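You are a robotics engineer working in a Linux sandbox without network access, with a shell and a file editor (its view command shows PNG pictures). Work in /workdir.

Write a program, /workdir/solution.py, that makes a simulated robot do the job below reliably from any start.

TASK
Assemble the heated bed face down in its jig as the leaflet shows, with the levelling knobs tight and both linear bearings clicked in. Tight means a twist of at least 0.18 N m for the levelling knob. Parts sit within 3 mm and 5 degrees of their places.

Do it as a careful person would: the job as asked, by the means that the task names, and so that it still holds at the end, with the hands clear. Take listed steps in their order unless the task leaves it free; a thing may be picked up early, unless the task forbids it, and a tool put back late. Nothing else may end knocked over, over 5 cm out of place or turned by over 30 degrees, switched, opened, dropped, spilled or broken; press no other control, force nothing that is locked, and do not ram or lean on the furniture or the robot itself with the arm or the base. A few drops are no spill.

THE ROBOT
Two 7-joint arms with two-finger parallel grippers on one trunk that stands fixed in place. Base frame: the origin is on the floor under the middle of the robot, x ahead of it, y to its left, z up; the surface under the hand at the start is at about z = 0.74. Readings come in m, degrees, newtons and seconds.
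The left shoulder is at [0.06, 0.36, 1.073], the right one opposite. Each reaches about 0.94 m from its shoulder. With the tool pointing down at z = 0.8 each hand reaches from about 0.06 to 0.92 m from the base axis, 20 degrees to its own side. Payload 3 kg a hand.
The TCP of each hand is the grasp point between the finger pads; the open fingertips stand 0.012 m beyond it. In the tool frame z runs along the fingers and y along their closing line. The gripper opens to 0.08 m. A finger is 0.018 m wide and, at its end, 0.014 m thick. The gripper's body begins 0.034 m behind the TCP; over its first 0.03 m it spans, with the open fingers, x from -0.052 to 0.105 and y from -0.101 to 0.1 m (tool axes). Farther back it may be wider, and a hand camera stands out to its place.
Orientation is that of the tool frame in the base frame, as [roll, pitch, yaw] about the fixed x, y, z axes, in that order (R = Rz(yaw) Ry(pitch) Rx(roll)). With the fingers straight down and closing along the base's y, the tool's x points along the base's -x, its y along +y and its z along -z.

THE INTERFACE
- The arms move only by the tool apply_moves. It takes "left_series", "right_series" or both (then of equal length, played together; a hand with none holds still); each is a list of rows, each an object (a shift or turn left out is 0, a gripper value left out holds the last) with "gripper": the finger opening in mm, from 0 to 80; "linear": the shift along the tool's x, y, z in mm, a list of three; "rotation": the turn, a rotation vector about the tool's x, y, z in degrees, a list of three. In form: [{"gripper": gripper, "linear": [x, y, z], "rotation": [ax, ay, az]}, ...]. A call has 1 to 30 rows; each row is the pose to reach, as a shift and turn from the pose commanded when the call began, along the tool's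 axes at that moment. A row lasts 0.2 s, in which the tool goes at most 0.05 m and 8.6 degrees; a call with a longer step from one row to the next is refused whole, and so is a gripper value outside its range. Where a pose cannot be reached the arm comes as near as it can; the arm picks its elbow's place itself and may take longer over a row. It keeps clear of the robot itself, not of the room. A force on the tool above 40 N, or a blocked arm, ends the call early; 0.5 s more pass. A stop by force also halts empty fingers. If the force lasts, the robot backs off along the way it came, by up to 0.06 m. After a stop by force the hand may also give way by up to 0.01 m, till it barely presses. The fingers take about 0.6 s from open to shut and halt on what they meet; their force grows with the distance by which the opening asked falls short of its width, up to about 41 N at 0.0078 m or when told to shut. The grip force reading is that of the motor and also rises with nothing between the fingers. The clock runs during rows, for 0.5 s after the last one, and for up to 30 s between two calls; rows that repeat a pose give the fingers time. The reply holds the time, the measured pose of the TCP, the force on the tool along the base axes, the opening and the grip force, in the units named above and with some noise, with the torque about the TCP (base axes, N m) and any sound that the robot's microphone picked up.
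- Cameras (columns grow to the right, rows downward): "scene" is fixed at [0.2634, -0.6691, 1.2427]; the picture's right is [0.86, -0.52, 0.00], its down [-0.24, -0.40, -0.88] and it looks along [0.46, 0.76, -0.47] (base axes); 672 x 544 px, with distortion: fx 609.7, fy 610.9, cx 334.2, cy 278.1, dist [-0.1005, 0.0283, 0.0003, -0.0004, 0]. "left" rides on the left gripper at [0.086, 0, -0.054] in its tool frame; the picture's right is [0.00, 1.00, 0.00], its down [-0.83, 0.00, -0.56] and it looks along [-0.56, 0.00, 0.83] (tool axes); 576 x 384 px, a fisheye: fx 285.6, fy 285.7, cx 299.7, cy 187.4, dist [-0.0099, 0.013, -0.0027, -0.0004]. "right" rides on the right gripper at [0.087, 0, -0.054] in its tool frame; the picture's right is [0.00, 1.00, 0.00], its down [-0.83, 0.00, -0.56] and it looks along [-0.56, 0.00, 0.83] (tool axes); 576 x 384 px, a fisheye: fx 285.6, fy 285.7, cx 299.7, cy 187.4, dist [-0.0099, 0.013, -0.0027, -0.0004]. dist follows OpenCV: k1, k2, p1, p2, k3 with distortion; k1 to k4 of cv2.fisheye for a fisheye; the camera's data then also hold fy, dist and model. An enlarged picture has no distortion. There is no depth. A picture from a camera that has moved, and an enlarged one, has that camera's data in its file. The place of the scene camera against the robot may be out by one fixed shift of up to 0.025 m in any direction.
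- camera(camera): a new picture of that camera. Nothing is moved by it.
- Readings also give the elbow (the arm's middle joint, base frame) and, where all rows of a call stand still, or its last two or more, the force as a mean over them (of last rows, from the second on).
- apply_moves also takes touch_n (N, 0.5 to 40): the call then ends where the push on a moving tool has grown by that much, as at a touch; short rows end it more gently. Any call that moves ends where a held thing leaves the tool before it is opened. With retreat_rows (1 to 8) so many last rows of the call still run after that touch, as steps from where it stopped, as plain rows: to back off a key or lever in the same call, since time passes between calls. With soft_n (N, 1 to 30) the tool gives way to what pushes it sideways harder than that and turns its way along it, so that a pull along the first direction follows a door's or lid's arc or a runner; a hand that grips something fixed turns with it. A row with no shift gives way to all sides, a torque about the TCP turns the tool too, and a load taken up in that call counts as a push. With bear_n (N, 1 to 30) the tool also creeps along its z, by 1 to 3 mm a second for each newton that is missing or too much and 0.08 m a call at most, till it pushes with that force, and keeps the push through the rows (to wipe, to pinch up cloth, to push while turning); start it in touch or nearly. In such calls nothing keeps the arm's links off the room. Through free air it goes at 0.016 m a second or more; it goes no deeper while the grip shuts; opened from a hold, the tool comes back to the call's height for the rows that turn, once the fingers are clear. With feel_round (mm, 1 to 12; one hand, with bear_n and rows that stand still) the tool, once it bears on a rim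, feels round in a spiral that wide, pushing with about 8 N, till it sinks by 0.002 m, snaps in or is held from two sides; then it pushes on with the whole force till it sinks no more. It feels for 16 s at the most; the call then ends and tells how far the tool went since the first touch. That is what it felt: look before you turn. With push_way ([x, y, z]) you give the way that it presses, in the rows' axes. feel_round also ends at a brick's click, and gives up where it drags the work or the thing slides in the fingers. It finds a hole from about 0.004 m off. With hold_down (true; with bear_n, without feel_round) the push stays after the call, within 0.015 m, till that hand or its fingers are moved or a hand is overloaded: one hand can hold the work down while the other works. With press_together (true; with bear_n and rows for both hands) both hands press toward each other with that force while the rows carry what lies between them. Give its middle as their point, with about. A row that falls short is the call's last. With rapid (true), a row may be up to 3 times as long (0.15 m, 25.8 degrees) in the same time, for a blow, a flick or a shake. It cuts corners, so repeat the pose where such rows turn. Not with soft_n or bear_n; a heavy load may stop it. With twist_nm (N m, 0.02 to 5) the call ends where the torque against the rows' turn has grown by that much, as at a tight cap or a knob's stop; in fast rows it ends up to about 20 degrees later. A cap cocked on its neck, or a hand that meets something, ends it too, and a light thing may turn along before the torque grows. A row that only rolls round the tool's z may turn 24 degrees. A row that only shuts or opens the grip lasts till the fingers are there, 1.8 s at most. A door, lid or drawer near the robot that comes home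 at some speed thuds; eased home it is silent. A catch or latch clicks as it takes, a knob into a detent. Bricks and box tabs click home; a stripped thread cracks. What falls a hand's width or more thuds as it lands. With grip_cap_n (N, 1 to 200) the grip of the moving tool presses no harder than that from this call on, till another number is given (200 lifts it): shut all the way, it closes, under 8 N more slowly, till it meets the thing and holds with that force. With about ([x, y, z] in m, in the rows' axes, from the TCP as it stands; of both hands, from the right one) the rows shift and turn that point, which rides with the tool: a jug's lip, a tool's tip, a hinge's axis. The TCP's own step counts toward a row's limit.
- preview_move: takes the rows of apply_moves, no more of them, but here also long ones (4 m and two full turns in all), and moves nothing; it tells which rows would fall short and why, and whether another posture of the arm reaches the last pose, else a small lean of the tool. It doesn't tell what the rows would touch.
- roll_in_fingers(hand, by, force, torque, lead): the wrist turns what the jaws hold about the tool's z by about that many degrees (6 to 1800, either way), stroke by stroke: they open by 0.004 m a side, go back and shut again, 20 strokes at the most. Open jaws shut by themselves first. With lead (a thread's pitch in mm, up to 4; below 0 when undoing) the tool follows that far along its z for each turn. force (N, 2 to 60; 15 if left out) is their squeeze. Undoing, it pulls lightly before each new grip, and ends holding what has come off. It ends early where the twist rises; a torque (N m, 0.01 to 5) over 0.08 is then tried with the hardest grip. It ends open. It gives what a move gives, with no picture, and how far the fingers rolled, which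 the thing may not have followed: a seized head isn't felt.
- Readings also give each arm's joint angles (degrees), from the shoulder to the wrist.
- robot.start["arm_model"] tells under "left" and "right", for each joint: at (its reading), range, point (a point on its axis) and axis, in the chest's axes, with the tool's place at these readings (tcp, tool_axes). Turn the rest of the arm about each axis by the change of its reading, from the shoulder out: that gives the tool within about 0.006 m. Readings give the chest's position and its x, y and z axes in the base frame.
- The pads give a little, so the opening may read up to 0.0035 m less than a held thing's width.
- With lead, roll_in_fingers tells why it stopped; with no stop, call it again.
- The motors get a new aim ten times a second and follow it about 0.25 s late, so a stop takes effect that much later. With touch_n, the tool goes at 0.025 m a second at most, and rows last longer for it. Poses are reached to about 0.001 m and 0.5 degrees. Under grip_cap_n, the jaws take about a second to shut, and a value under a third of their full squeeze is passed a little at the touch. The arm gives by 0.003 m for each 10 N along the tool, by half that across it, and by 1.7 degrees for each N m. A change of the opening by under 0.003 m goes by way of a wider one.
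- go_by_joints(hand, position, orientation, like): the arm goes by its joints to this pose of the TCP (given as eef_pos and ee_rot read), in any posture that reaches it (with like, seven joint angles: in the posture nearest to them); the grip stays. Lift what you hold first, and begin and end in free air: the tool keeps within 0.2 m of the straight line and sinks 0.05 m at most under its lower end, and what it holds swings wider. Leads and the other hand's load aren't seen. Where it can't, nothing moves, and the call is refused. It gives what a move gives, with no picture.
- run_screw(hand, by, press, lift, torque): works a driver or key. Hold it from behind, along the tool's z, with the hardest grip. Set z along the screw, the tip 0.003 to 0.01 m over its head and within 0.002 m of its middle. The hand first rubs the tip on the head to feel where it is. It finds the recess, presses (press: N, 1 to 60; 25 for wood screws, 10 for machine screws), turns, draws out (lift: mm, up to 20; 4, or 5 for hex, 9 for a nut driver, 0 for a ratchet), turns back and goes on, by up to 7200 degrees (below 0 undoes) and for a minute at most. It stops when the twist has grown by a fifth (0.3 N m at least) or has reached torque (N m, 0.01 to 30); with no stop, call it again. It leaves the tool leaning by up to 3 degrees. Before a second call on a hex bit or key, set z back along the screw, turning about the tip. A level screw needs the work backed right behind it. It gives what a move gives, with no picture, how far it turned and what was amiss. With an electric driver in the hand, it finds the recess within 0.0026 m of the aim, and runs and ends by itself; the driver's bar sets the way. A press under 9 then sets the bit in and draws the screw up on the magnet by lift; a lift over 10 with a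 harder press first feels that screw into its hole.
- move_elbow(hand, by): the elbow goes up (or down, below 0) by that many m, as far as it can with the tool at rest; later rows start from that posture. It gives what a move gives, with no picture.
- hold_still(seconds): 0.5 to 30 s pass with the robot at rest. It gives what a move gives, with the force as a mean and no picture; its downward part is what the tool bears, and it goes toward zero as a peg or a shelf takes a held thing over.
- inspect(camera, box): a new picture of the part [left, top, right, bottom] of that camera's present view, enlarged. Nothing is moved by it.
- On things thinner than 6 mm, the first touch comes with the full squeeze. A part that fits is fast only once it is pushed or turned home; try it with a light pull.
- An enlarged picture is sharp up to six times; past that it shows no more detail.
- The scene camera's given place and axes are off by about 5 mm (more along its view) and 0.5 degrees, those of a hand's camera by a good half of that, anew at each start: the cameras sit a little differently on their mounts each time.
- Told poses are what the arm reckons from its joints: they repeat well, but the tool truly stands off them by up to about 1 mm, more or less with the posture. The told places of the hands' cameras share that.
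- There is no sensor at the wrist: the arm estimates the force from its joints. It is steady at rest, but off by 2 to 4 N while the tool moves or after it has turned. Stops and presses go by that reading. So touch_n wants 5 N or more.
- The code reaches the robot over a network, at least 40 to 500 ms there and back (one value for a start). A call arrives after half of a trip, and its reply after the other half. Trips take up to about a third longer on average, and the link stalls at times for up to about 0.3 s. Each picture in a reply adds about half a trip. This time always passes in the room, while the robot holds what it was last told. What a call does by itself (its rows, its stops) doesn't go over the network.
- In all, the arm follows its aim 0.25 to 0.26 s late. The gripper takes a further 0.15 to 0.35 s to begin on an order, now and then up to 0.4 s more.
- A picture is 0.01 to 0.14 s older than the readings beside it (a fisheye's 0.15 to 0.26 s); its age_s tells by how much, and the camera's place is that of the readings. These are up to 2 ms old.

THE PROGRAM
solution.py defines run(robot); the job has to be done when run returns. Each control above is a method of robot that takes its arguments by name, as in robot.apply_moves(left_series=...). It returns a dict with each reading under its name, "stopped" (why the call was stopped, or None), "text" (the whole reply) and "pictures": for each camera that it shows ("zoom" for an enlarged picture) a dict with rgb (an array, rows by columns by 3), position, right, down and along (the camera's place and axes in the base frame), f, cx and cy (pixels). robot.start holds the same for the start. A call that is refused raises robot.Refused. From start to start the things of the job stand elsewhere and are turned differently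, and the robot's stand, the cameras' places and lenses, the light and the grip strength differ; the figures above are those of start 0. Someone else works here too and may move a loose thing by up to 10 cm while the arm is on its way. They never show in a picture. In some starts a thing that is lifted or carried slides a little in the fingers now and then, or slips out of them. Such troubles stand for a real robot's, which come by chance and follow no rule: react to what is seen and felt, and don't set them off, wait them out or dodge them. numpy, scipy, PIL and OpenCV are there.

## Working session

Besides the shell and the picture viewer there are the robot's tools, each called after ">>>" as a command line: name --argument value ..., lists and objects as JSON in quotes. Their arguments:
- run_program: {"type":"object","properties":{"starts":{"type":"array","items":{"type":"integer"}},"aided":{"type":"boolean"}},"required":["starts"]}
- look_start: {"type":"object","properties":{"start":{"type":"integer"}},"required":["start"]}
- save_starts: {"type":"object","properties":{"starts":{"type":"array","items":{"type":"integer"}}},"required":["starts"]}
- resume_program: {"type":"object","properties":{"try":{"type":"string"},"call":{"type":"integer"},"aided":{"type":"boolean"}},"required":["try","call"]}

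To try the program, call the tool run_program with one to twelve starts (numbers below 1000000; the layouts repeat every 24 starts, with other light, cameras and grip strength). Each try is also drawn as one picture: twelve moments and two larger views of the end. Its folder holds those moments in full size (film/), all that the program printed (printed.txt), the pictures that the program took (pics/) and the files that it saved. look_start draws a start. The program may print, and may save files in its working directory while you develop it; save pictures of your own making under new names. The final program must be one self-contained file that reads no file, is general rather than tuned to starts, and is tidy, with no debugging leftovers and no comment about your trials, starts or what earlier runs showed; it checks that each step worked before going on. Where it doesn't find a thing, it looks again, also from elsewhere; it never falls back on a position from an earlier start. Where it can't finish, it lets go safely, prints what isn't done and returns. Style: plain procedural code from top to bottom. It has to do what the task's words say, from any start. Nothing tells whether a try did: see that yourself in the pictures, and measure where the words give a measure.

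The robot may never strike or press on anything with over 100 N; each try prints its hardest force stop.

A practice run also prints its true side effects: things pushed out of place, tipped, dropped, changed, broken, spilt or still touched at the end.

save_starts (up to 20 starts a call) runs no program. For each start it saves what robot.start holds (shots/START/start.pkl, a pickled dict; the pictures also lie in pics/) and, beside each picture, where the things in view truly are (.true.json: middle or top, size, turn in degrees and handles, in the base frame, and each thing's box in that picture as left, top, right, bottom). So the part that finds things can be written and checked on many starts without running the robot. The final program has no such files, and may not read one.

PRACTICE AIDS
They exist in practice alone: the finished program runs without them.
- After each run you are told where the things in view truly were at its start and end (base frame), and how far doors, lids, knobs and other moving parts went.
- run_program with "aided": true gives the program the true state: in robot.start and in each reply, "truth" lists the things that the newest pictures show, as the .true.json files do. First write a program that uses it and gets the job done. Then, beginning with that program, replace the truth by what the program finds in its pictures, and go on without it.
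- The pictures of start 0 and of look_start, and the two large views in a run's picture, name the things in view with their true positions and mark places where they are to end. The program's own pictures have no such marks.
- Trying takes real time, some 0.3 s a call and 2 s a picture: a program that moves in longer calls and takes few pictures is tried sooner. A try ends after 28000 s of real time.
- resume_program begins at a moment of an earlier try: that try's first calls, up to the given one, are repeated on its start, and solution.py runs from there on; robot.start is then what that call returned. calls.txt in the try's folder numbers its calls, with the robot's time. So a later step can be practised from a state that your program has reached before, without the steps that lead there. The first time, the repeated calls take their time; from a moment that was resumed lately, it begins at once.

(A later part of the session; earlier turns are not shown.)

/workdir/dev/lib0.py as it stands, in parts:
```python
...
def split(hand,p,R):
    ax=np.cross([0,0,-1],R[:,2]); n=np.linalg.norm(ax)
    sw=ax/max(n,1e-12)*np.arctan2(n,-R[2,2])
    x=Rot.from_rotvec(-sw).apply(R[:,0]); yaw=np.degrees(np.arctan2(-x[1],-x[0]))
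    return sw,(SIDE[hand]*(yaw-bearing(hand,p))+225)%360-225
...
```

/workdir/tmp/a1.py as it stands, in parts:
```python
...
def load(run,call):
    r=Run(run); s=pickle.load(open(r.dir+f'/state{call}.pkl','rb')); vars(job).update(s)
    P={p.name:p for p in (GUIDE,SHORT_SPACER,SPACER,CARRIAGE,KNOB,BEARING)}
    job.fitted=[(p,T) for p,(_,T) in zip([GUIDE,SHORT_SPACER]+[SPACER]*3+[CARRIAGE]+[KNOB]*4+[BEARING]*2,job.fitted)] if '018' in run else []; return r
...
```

View /workdir/runs/025_start83/film.png

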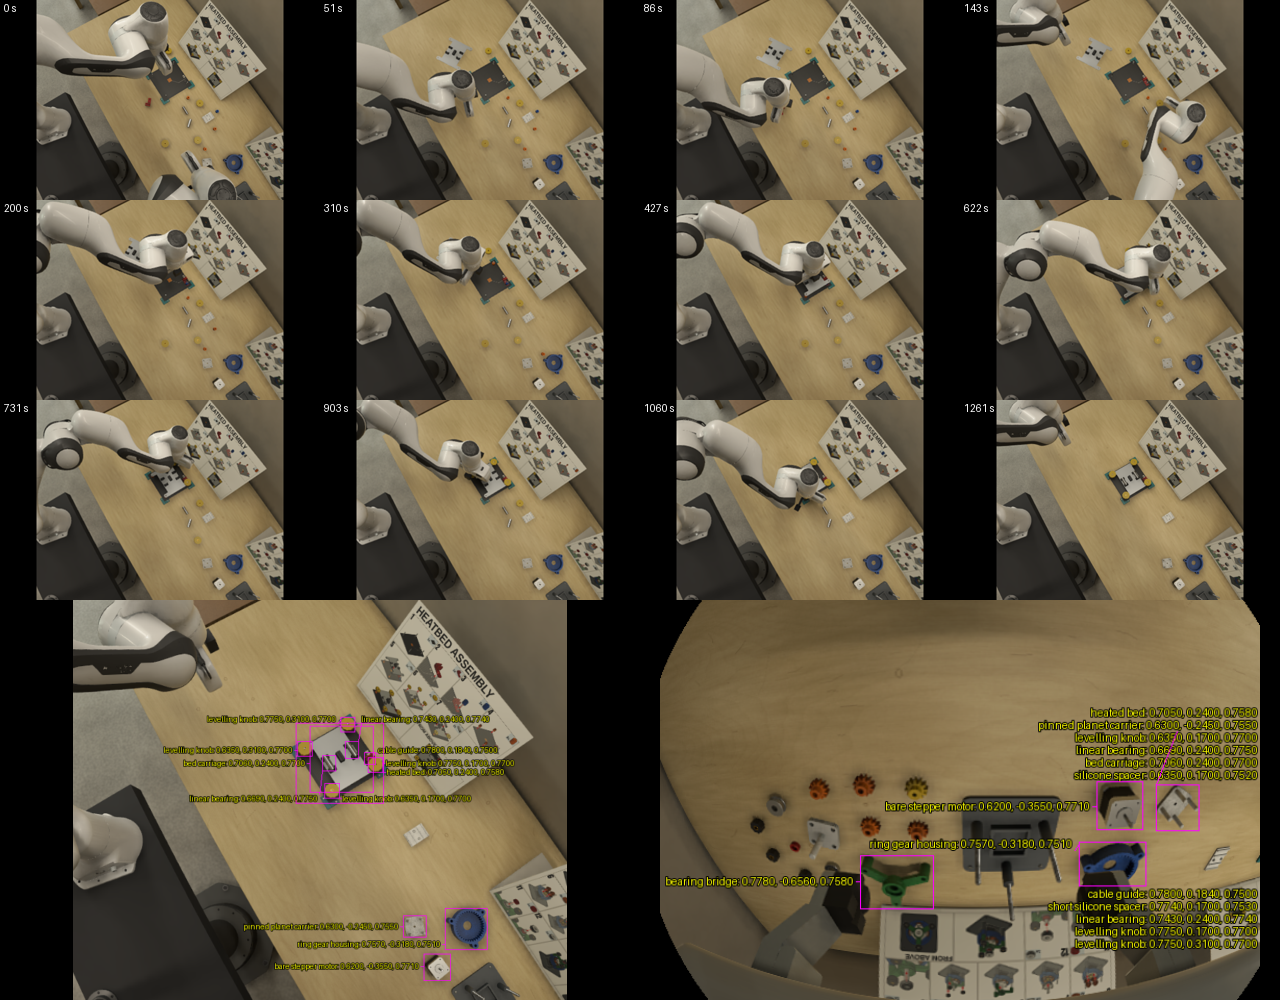

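```bash
cd /workdir; awk '/== call 585/,/== call 717/' runs/025_start76/trace.txt | grep tighten | cut -c1-200 | tail -62
```

```text
#652 1216 l tighten<bring<fit_part [634.4  20.2 778.9] F=[-3 -1 -1] Tz=-0.21 g=55.8/0 q=56,-117 
#653 1220 l tighten<bring<fit_part [634.8  20.2 780. ] F=[ 4 -2 -1] Tz=0.36 g=38.9/20 q=34,53 
#654 1223 l tighten<bring<fit_part [634.9  20.4 779.6] F=[-2 -2  0] Tz=-0.08 g=38.9/20 q=56,-117 
#655 1225 l tighten<bring<fit_part [634.9  20.5 778.6] F=[-1  1 -1] Tz=-0.06 g=55.8/0 q=56,-117 
#656 1230 l tighten<bring<fit_part [634.8  19.9 779.3] F=[ 5 -2  0] Tz=0.39 g=38.9/20 q=34,54 
#657 1232 l tighten<bring<fit_part [634.6  20.  778.9] F=[-4  2  1] Tz=-0.21 g=38.7/20 q=56,-117 
#658 1234 l tighten<bring<fit_part [634.6  20.  778.8] F=[-3  0 -3] Tz=-0.11 g=55.8/0 q=56,-117 
#659 1239 l tighten<bring<fit_part [634.9  20.4 779. ] F=[ 4 -2 -1] Tz=0.32 g=38.7/20 q=33,52 
#660 1242 l tighten<bring<fit_part [634.3  20.4 778.7] F=[-2  1  1] Tz=-0.17 g=38.7/20 q=56,-117 
#661 1244 l tighten<bring<fit_part [634.8  20.1 777.2] F=[-2  1 -2] Tz=-0.09 g=55.8/0 q=56,-117 
#662 1248 l tighten<bring<fit_part [635.1  20.5 779. ] F=[ 5 -3  0] Tz=0.25 g=38.7/20 q=34,53 
#663 1252 l tighten<bring<fit_part [634.3  20.1 778.5] F=[-1 -1 -1] Tz=-0.3 g=38.7/20 q=56,-117 
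#664 1253 l tighten<bring<fit_part [634.5  20.2 777.3] F=[-2  0 -2] Tz=-0.22 g=55.8/0 q=56,-117 
#665 1258 l tighten<bring<fit_part [634.7  20.6 777.7] F=[ 6 -3  1] Tz=0.26 g=38.7/20 q=33,52 
#666 1259 l tighten<bring<fit_part [634.6  20.4 777.6] F=[2 0 2] Tz=0.51 g=38.7/20 q=40,11 
#667 1260 l tighten<bring<fit_part [634.5  20.5 777.5] F=[ 4 -1  0] Tz=0.11 g=55.7/0 q=40,11 
#668 1264 l tighten<bring<fit_part [635.1  20.5 778.3] F=[ 5 -4  0] Tz=0.36 g=38.7/20 q=34,53 
#669 1265 l tighten<bring<fit_part [634.6  20.5 777.5] F=[ 1 -2  0] Tz=0.36 g=39.4/20 q=39,11 
#670 1266 l tighten<bring<fit_part [634.6  20.5 777.6] F=[ 1 -1 -1] Tz=0.09 g=56.3/0 q=39,11 
#671 1269 l tighten<bring<fit_part [634.7  20.7 778.2] F=[ 4 -3  1] Tz=0.52 g=39.4/20 q=33,52 
#672 1271 l tighten<bring<fit_part [634.6  20.4 777.2] F=[ 4 -2  0] Tz=0.07 g=38.9/20 q=42,2 
#673 1272 l tighten<bring<fit_part [634.6  20.4 777.1] F=[ 2  0 -1] Tz=0.07 g=55.8/0 q=42,2 
#674 1275 l tighten<bring<fit_part [634.6  20.1 778.6] F=[ 5 -3 -2] Tz=0.2 g=39.4/20 q=34,53 
#675 1276 l tighten<bring<fit_part [634.5  21.1 777.3] F=[ 1  0 -1] Tz=0.12 g=38.7/20 q=38,20 
#676 1278 l tighten<bring<fit_part [635.4  20.4 777.5] F=[ 1 -1  0] Tz=0.06 g=55.8/0 q=38,20 
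#677 1280 l tighten<bring<fit_part [634.7  20.1 778.1] F=[ 4 -2  0] Tz=0.27 g=39.4/20 q=33,52 
#678 1282 l tighten<bring<fit_part [635.   20.6 777.1] F=[ 3 -2 -1] Tz=0.48 g=39.4/20 q=40,12 
#679 1283 l tighten<bring<fit_part [634.9  20.6 777.1] F=[ 0 -2 -1] Tz=0.15 g=56.3/0 q=40,11 
#680 1286 l tighten<bring<fit_part [634.7  20.2 777.7] F=[ 5 -3 -2] Tz=0.27 g=39.4/20 q=33,52 
#681 1288 l tighten<bring<fit_part [634.8  20.1 777.2] F=[ 2 -1 -1] Tz=0.11 g=39.2/20 q=41,2 
#682 1289 l tighten<bring<fit_part [634.7  20.1 777.2] F=[ 1 -1 -1] Tz=0.1 g=56.2/0 q=41,2 
#683 1292 l tighten<bring<fit_part [634.6  20.3 778.1] F=[ 3 -3 -2] Tz=0.33 g=39.4/20 q=33,53 
#684 1294 l tighten<bring<fit_part [634.5  21.1 777.3] F=[1 0 0] Tz=0.26 g=38.7/19 q=39,21 
#685 1295 l tighten<bring<fit_part [634.6  20.1 777.3] F=[ 2 -2 -1] Tz=0.17 g=55.7/0 q=39,21 
#686 1298 l tighten<bring<fit_part [635.   20.3 778.5] F=[ 3 -2 -1] Tz=0.14 g=39.4/19 q=34,53 
#687 1299 l tighten<bring<fit_part [634.7  20.9 777.3] F=[ 2 -1 -3] Tz=0.29 g=39.4/20 q=40,12 
#688 1300 l tighten<bring<fit_part [634.7  20.9 777.3] F=[ 2  0 -1] Tz=0.11 g=56.2/0 q=40,11 
#689 1303 l tighten<bring<fit_part [634.8  20.  777.6] F=[ 4 -1 -1] Tz=0.39 g=39.2/20 q=34,53 
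#690 1305 l tighten<bring<fit_part [635.1  20.2 777.2] F=[ 5 -1 -2] Tz=0.26 g=39.4/20 q=42,2 
#691 1306 l tighten<bring<fit_part [635.   20.2 777.2] F=[ 2 -2 -1] Tz=0.11 g=56.2/0 q=42,2 
#692 1310 l tighten<bring<fit_part [634.7  20.3 778.5] F=[ 4 -2  4] Tz=0.38 g=39.2/20 q=34,53 
#693 1311 l tighten<bring<fit_part [634.6  20.8 777.4] F=[3 0 0] Tz=0.4 g=38.7/19 q=38,20 
#694 1312 l tighten<bring<fit_part [634.6  20.7 777.4] F=[ 2 -2  0] Tz=0.28 g=55.8/0 q=38,20 
#695 1315 l tighten<bring<fit_part [634.5  20.6 778.4] F=[ 5 -1 -1] Tz=0.17 g=39.0/20 q=34,53 
#696 1317 l tighten<bring<fit_part [634.8  20.8 777.2] F=[ 1  0 -1] Tz=0.54 g=39.2/20 q=40,12 
#697 1318 l tighten<bring<fit_part [634.6  20.4 777.3] F=[ 2 -2  0] Tz=0.11 g=56.2/0 q=40,12 
#698 1320 l tighten<bring<fit_part [634.1  20.4 778.4] F=[ 6 -4  0] Tz=0.23 g=39.0/20 q=34,53 
#699 1322 l tighten<bring<fit_part [634.6  20.2 777.2] F=[1 2 0] Tz=0.28 g=39.4/20 q=42,2 
#700 1323 l tighten<bring<fit_part [634.6  20.1 777.1] F=[ 0  0 -1] Tz=0.05 g=56.3/0 q=42,2 
#701 1326 l tighten<bring<fit_part [634.7  19.9 777.8] F=[ 5 -3 -1] Tz=0.3 g=39.0/20 q=34,52 
#702 1328 l tighten<bring<fit_part [634.7  20.6 777.2] F=[ 3 -1 -1] Tz=0.41 g=38.7/20 q=39,21 
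#703 1329 l tighten<bring<fit_part [634.5  20.4 777.1] F=[ 2 -2 -2] Tz=0.4 g=55.8/0 q=39,21 
#704 1332 l tighten<bring<fit_part [634.6  20.3 778.1] F=[ 4 -3  0] Tz=0.26 g=39.0/20 q=34,53 
#705 1334 l tighten<bring<fit_part [634.7  20.4 777.1] F=[ 3  1 -2] Tz=0.3 g=39.0/20 q=41,12 
#706 1335 l tighten<bring<fit_part [634.5  20.1 777.1] F=[ 2  0 -3] Tz=0.17 g=55.8/0 q=41,12 
#707 1338 l tighten<bring<fit_part [635.   20.1 777.8] F=[ 5 -1  0] Tz=0.51 g=39.0/20 q=34,53 
#708 1340 l tighten<bring<fit_part [635.1  20.2 777.3] F=[-1  0 -1] Tz=0.36 g=39.4/20 q=42,3 
#709 1341 l tighten<bring<fit_part [635.1  20.2 777.3] F=[ 1 -1 -2] Tz=0.14 g=56.3/0 q=42,3 
#710 1344 l tighten<bring<fit_part [635.  20. 778.] F=[ 4 -2 -2] Tz=0.52 g=38.9/20 q=34,53 
#711 1346 l tighten<bring<fit_part [634.6  20.8 777.2] F=[ 1  2 -1] Tz=0.28 g=39.0/20 q=39,21 
#712 1347 l tighten<bring<fit_part [634.7  20.4 777.3] F=[ 3 -2 -1] Tz=0.1 g=55.8/0 q=39,20 
  > tighten(left, [634.6  20.1 764.2]y-90t0, 4.90) -> True
```

```bash
cd /workdir && ls runs/025_start76 | grep -v '^fit\|^state'; ls runs/025_start76/film | head -30; cat kn.py; head -c 600 runs/025_start76/calls.txt
```

```text
calls.pkl
calls.txt
film
film.png
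pics
printed.txt
solution.py
trace.txt
00_0s.png
01_49s.png
02_90s.png
03_149s.png
04_235s.png
05_330s.png
06_508s.png
07_662s.png
08_817s.png
09_1014s.png
10_1187s.png
11_1443s.png
"""knob angles from aided logs: total turn after first being on the thread"""
import pickle,sys,glob,numpy as np
for f in sorted(glob.glob(f'/workdir/runs/{sys.argv[1]}*/calls.pkl')):
    d=pickle.load(open(f,'rb'))['log']; st={}
    bed=[t for n,k,r,_,_ in d for t in r['truth'] if t['name']=='heated bed'][0]['centre']
    for name,kw,r,_,_ in d:
        for t in r['truth']:
            c=np.array(t['centre'])-bed
            if 'knob' in t['name'] and abs(abs(c[:2])-.07).max()<.003 and t['centre'][2]<.777:
                s=st.setdefault(tuple(np.sign(c[:2])),[t['yaw'],0,0])
                s[1]+=(s[0]-t['yaw']+90)%360-90; s[0]=t['yaw']; s[2]=max(s[1:])
    print(f.split('/')[-2],[(int(s[1]),int(s[2]-s[1])) for s in st.values()])
1 2.6 s apply_moves
2 4.7 s apply_moves
3 4.8 s inspect
4 5.1 s inspect
5 5.5 s camera
6 8.3 s apply_moves
7 8.5 s camera
8 11.1 s apply_moves
9 11.3 s camera
10 14.1 s apply_moves
11 14.3 s camera
12 16.3 s apply_moves
13 18.2 s apply_moves
14 18.4 s inspect
15 18.6 s inspect
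16 19.0 s camera
17 21.8 s apply_moves
18 22.0 s camera
19 24.6 s apply_moves
20 24.8 s camera
21 27.6 s apply_moves
22 27.8 s camera
23 31.0 s apply_moves
24 31.2 s inspect
25 31.5 s inspect
26 31.7 s inspect
27 32.0 s inspect
28 37.7 s apply_moves
29 39.1 s apply_moves
30 39.3 s inspect
31 39.6 s inspect
32 39.9 s insp
```

```bash
cd /workdir && cat > tmp/c2.py <<'E'
import pickle,sys,glob,numpy as np
SEAT={(1,-1):2222,(1,1):2180,(-1,1):2198,(-1,-1):2198}
rows=[]
for f in sorted(glob.glob(f'/workdir/runs/023*/calls.pkl')+glob.glob(f'/workdir/runs/018*/calls.pkl')):
    d=pickle.load(open(f,'rb'))['log']; st={}
    bed=[t for n,k,r,_,_ in d for t in r['truth'] if t['name']=='heated bed'][0]['centre']
    hist=[]
    for name,kw,r,_,_ in d:
        for t in r['truth']:
            c=np.array(t['centre'])-bed
            if 'knob' in t['name'] and abs(abs(c[:2])-.07).max()<.003 and t['centre'][2]<.777:
                s=st.setdefault(tuple(np.sign(c[:2]).astype(int)),[t['yaw'],0])
                s[1]+=(s[0]-t['yaw']+90)%360-90; s[0]=t['yaw']
        if 'left_series' in kw:
            c=np.array(r['left_eef_pos'])-bed; key=tuple(np.sign(c[:2]).astype(int))
            if key in st and abs(abs(c[:2])-.07).max()<.004:
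                hist.append((key,st[key][1]-SEAT[key],r['left_ft_torque'][2],r['left_finger_force'],r['left_ee_rot'][2],r['left_finger_gap']))
    for a,b,c in zip(hist,hist[1:],hist[2:]):
        if a[0]==b[0]==c[0] and a[3]>10 and b[3]>10 and c[3]<3 and b[1]>-100 and b[1]<100:
            rows.append((f.split('/')[-2],b[0],b[3],a[1],b[1],c[1],(a[4]-b[4])%360,b[2]-c[2]))
R=np.array([r[2:] for r in rows]); slip=R[:,4]-(R[:,2]-R[:,1])
for lo,hi in ((-100,-20),(-20,-5),(-5,5),(5,10),(10,15),(15,20),(20,25),(25,30),(30,35),(35,40),(40,45),(45,50),(50,70)):
    m=(R[:,2]>=lo)&(R[:,2]<hi); n=m&(slip<6)
    print(lo,hi,'all',m.sum(),R[m,5].mean().round(2),'noslip',n.sum(),R[n,5].mean().round(2) if n.any() else '', 'grip',R[m,0].mean().round(0))
fin={}
for r in rows: fin[r[:2]]=r
for g in sorted(set(round(r[2]/2)*2 for r in fin.values())): print(g,[int(r[5]) for r in fin.values() if round(r[2]/2)*2==g and r[0][:3]=='023'])
E
python3 tmp/c2.py; for s in runs/025*; do echo -n "$s "; grep tighten $s/trace.txt | grep -o 'g=3[0-9.]*/[0-9]*' | cut -d/ -f2 | sort | uniq -c | sort -rn | head -1; done
```

```text
-100 -20 all 42 0.02 noslip 42 0.02 grip 28.0
-20 -5 all 21 0.07 noslip 21 0.07 grip 28.0
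-5 5 all 2 0.25 noslip 2 0.25 grip 26.0
5 10 all 5 0.23 noslip 5 0.23 grip 30.0
10 15 all 10 0.22 noslip 10 0.22 grip 27.0
15 20 all 3 0.3 noslip 3 0.3 grip 27.0
20 25 all 10 0.33 noslip 2 0.32 grip 25.0
25 30 all 17 0.27 noslip 8 0.34 grip 27.0
30 35 all 12 0.31 noslip 4 0.44 grip 29.0
35 40 all 27 0.26 noslip 0  grip 26.0
40 45 all 32 0.29 noslip 0  grip 27.0
45 50 all 36 0.3 noslip 1 0.61 grip 28.0
50 70 all 76 0.31 noslip 0  grip 28.0
22 []
24 [39, 41, 48, 41, 54, 38]
26 [39, 24, 44, 47, 30, 40, 43, 40, 42, 29]
28 [46, 43, 51, 47, 57, 34, 50, 41, 46, 47, 52]
30 [47, 51, 31, 57, 58, 53, 50, 36]
32 [57]
runs/025_start72     116 27
runs/025_start73     115 27
runs/025_start74     121 24
runs/025_start75     209 29
runs/025_start76     160 20
runs/025_start77      64 28
runs/025_start78      81 27
runs/025_start79      45 25
runs/025_start80     114 31
runs/025_start81      76 29
runs/025_start82     128 20
runs/025_start83     114 23
```

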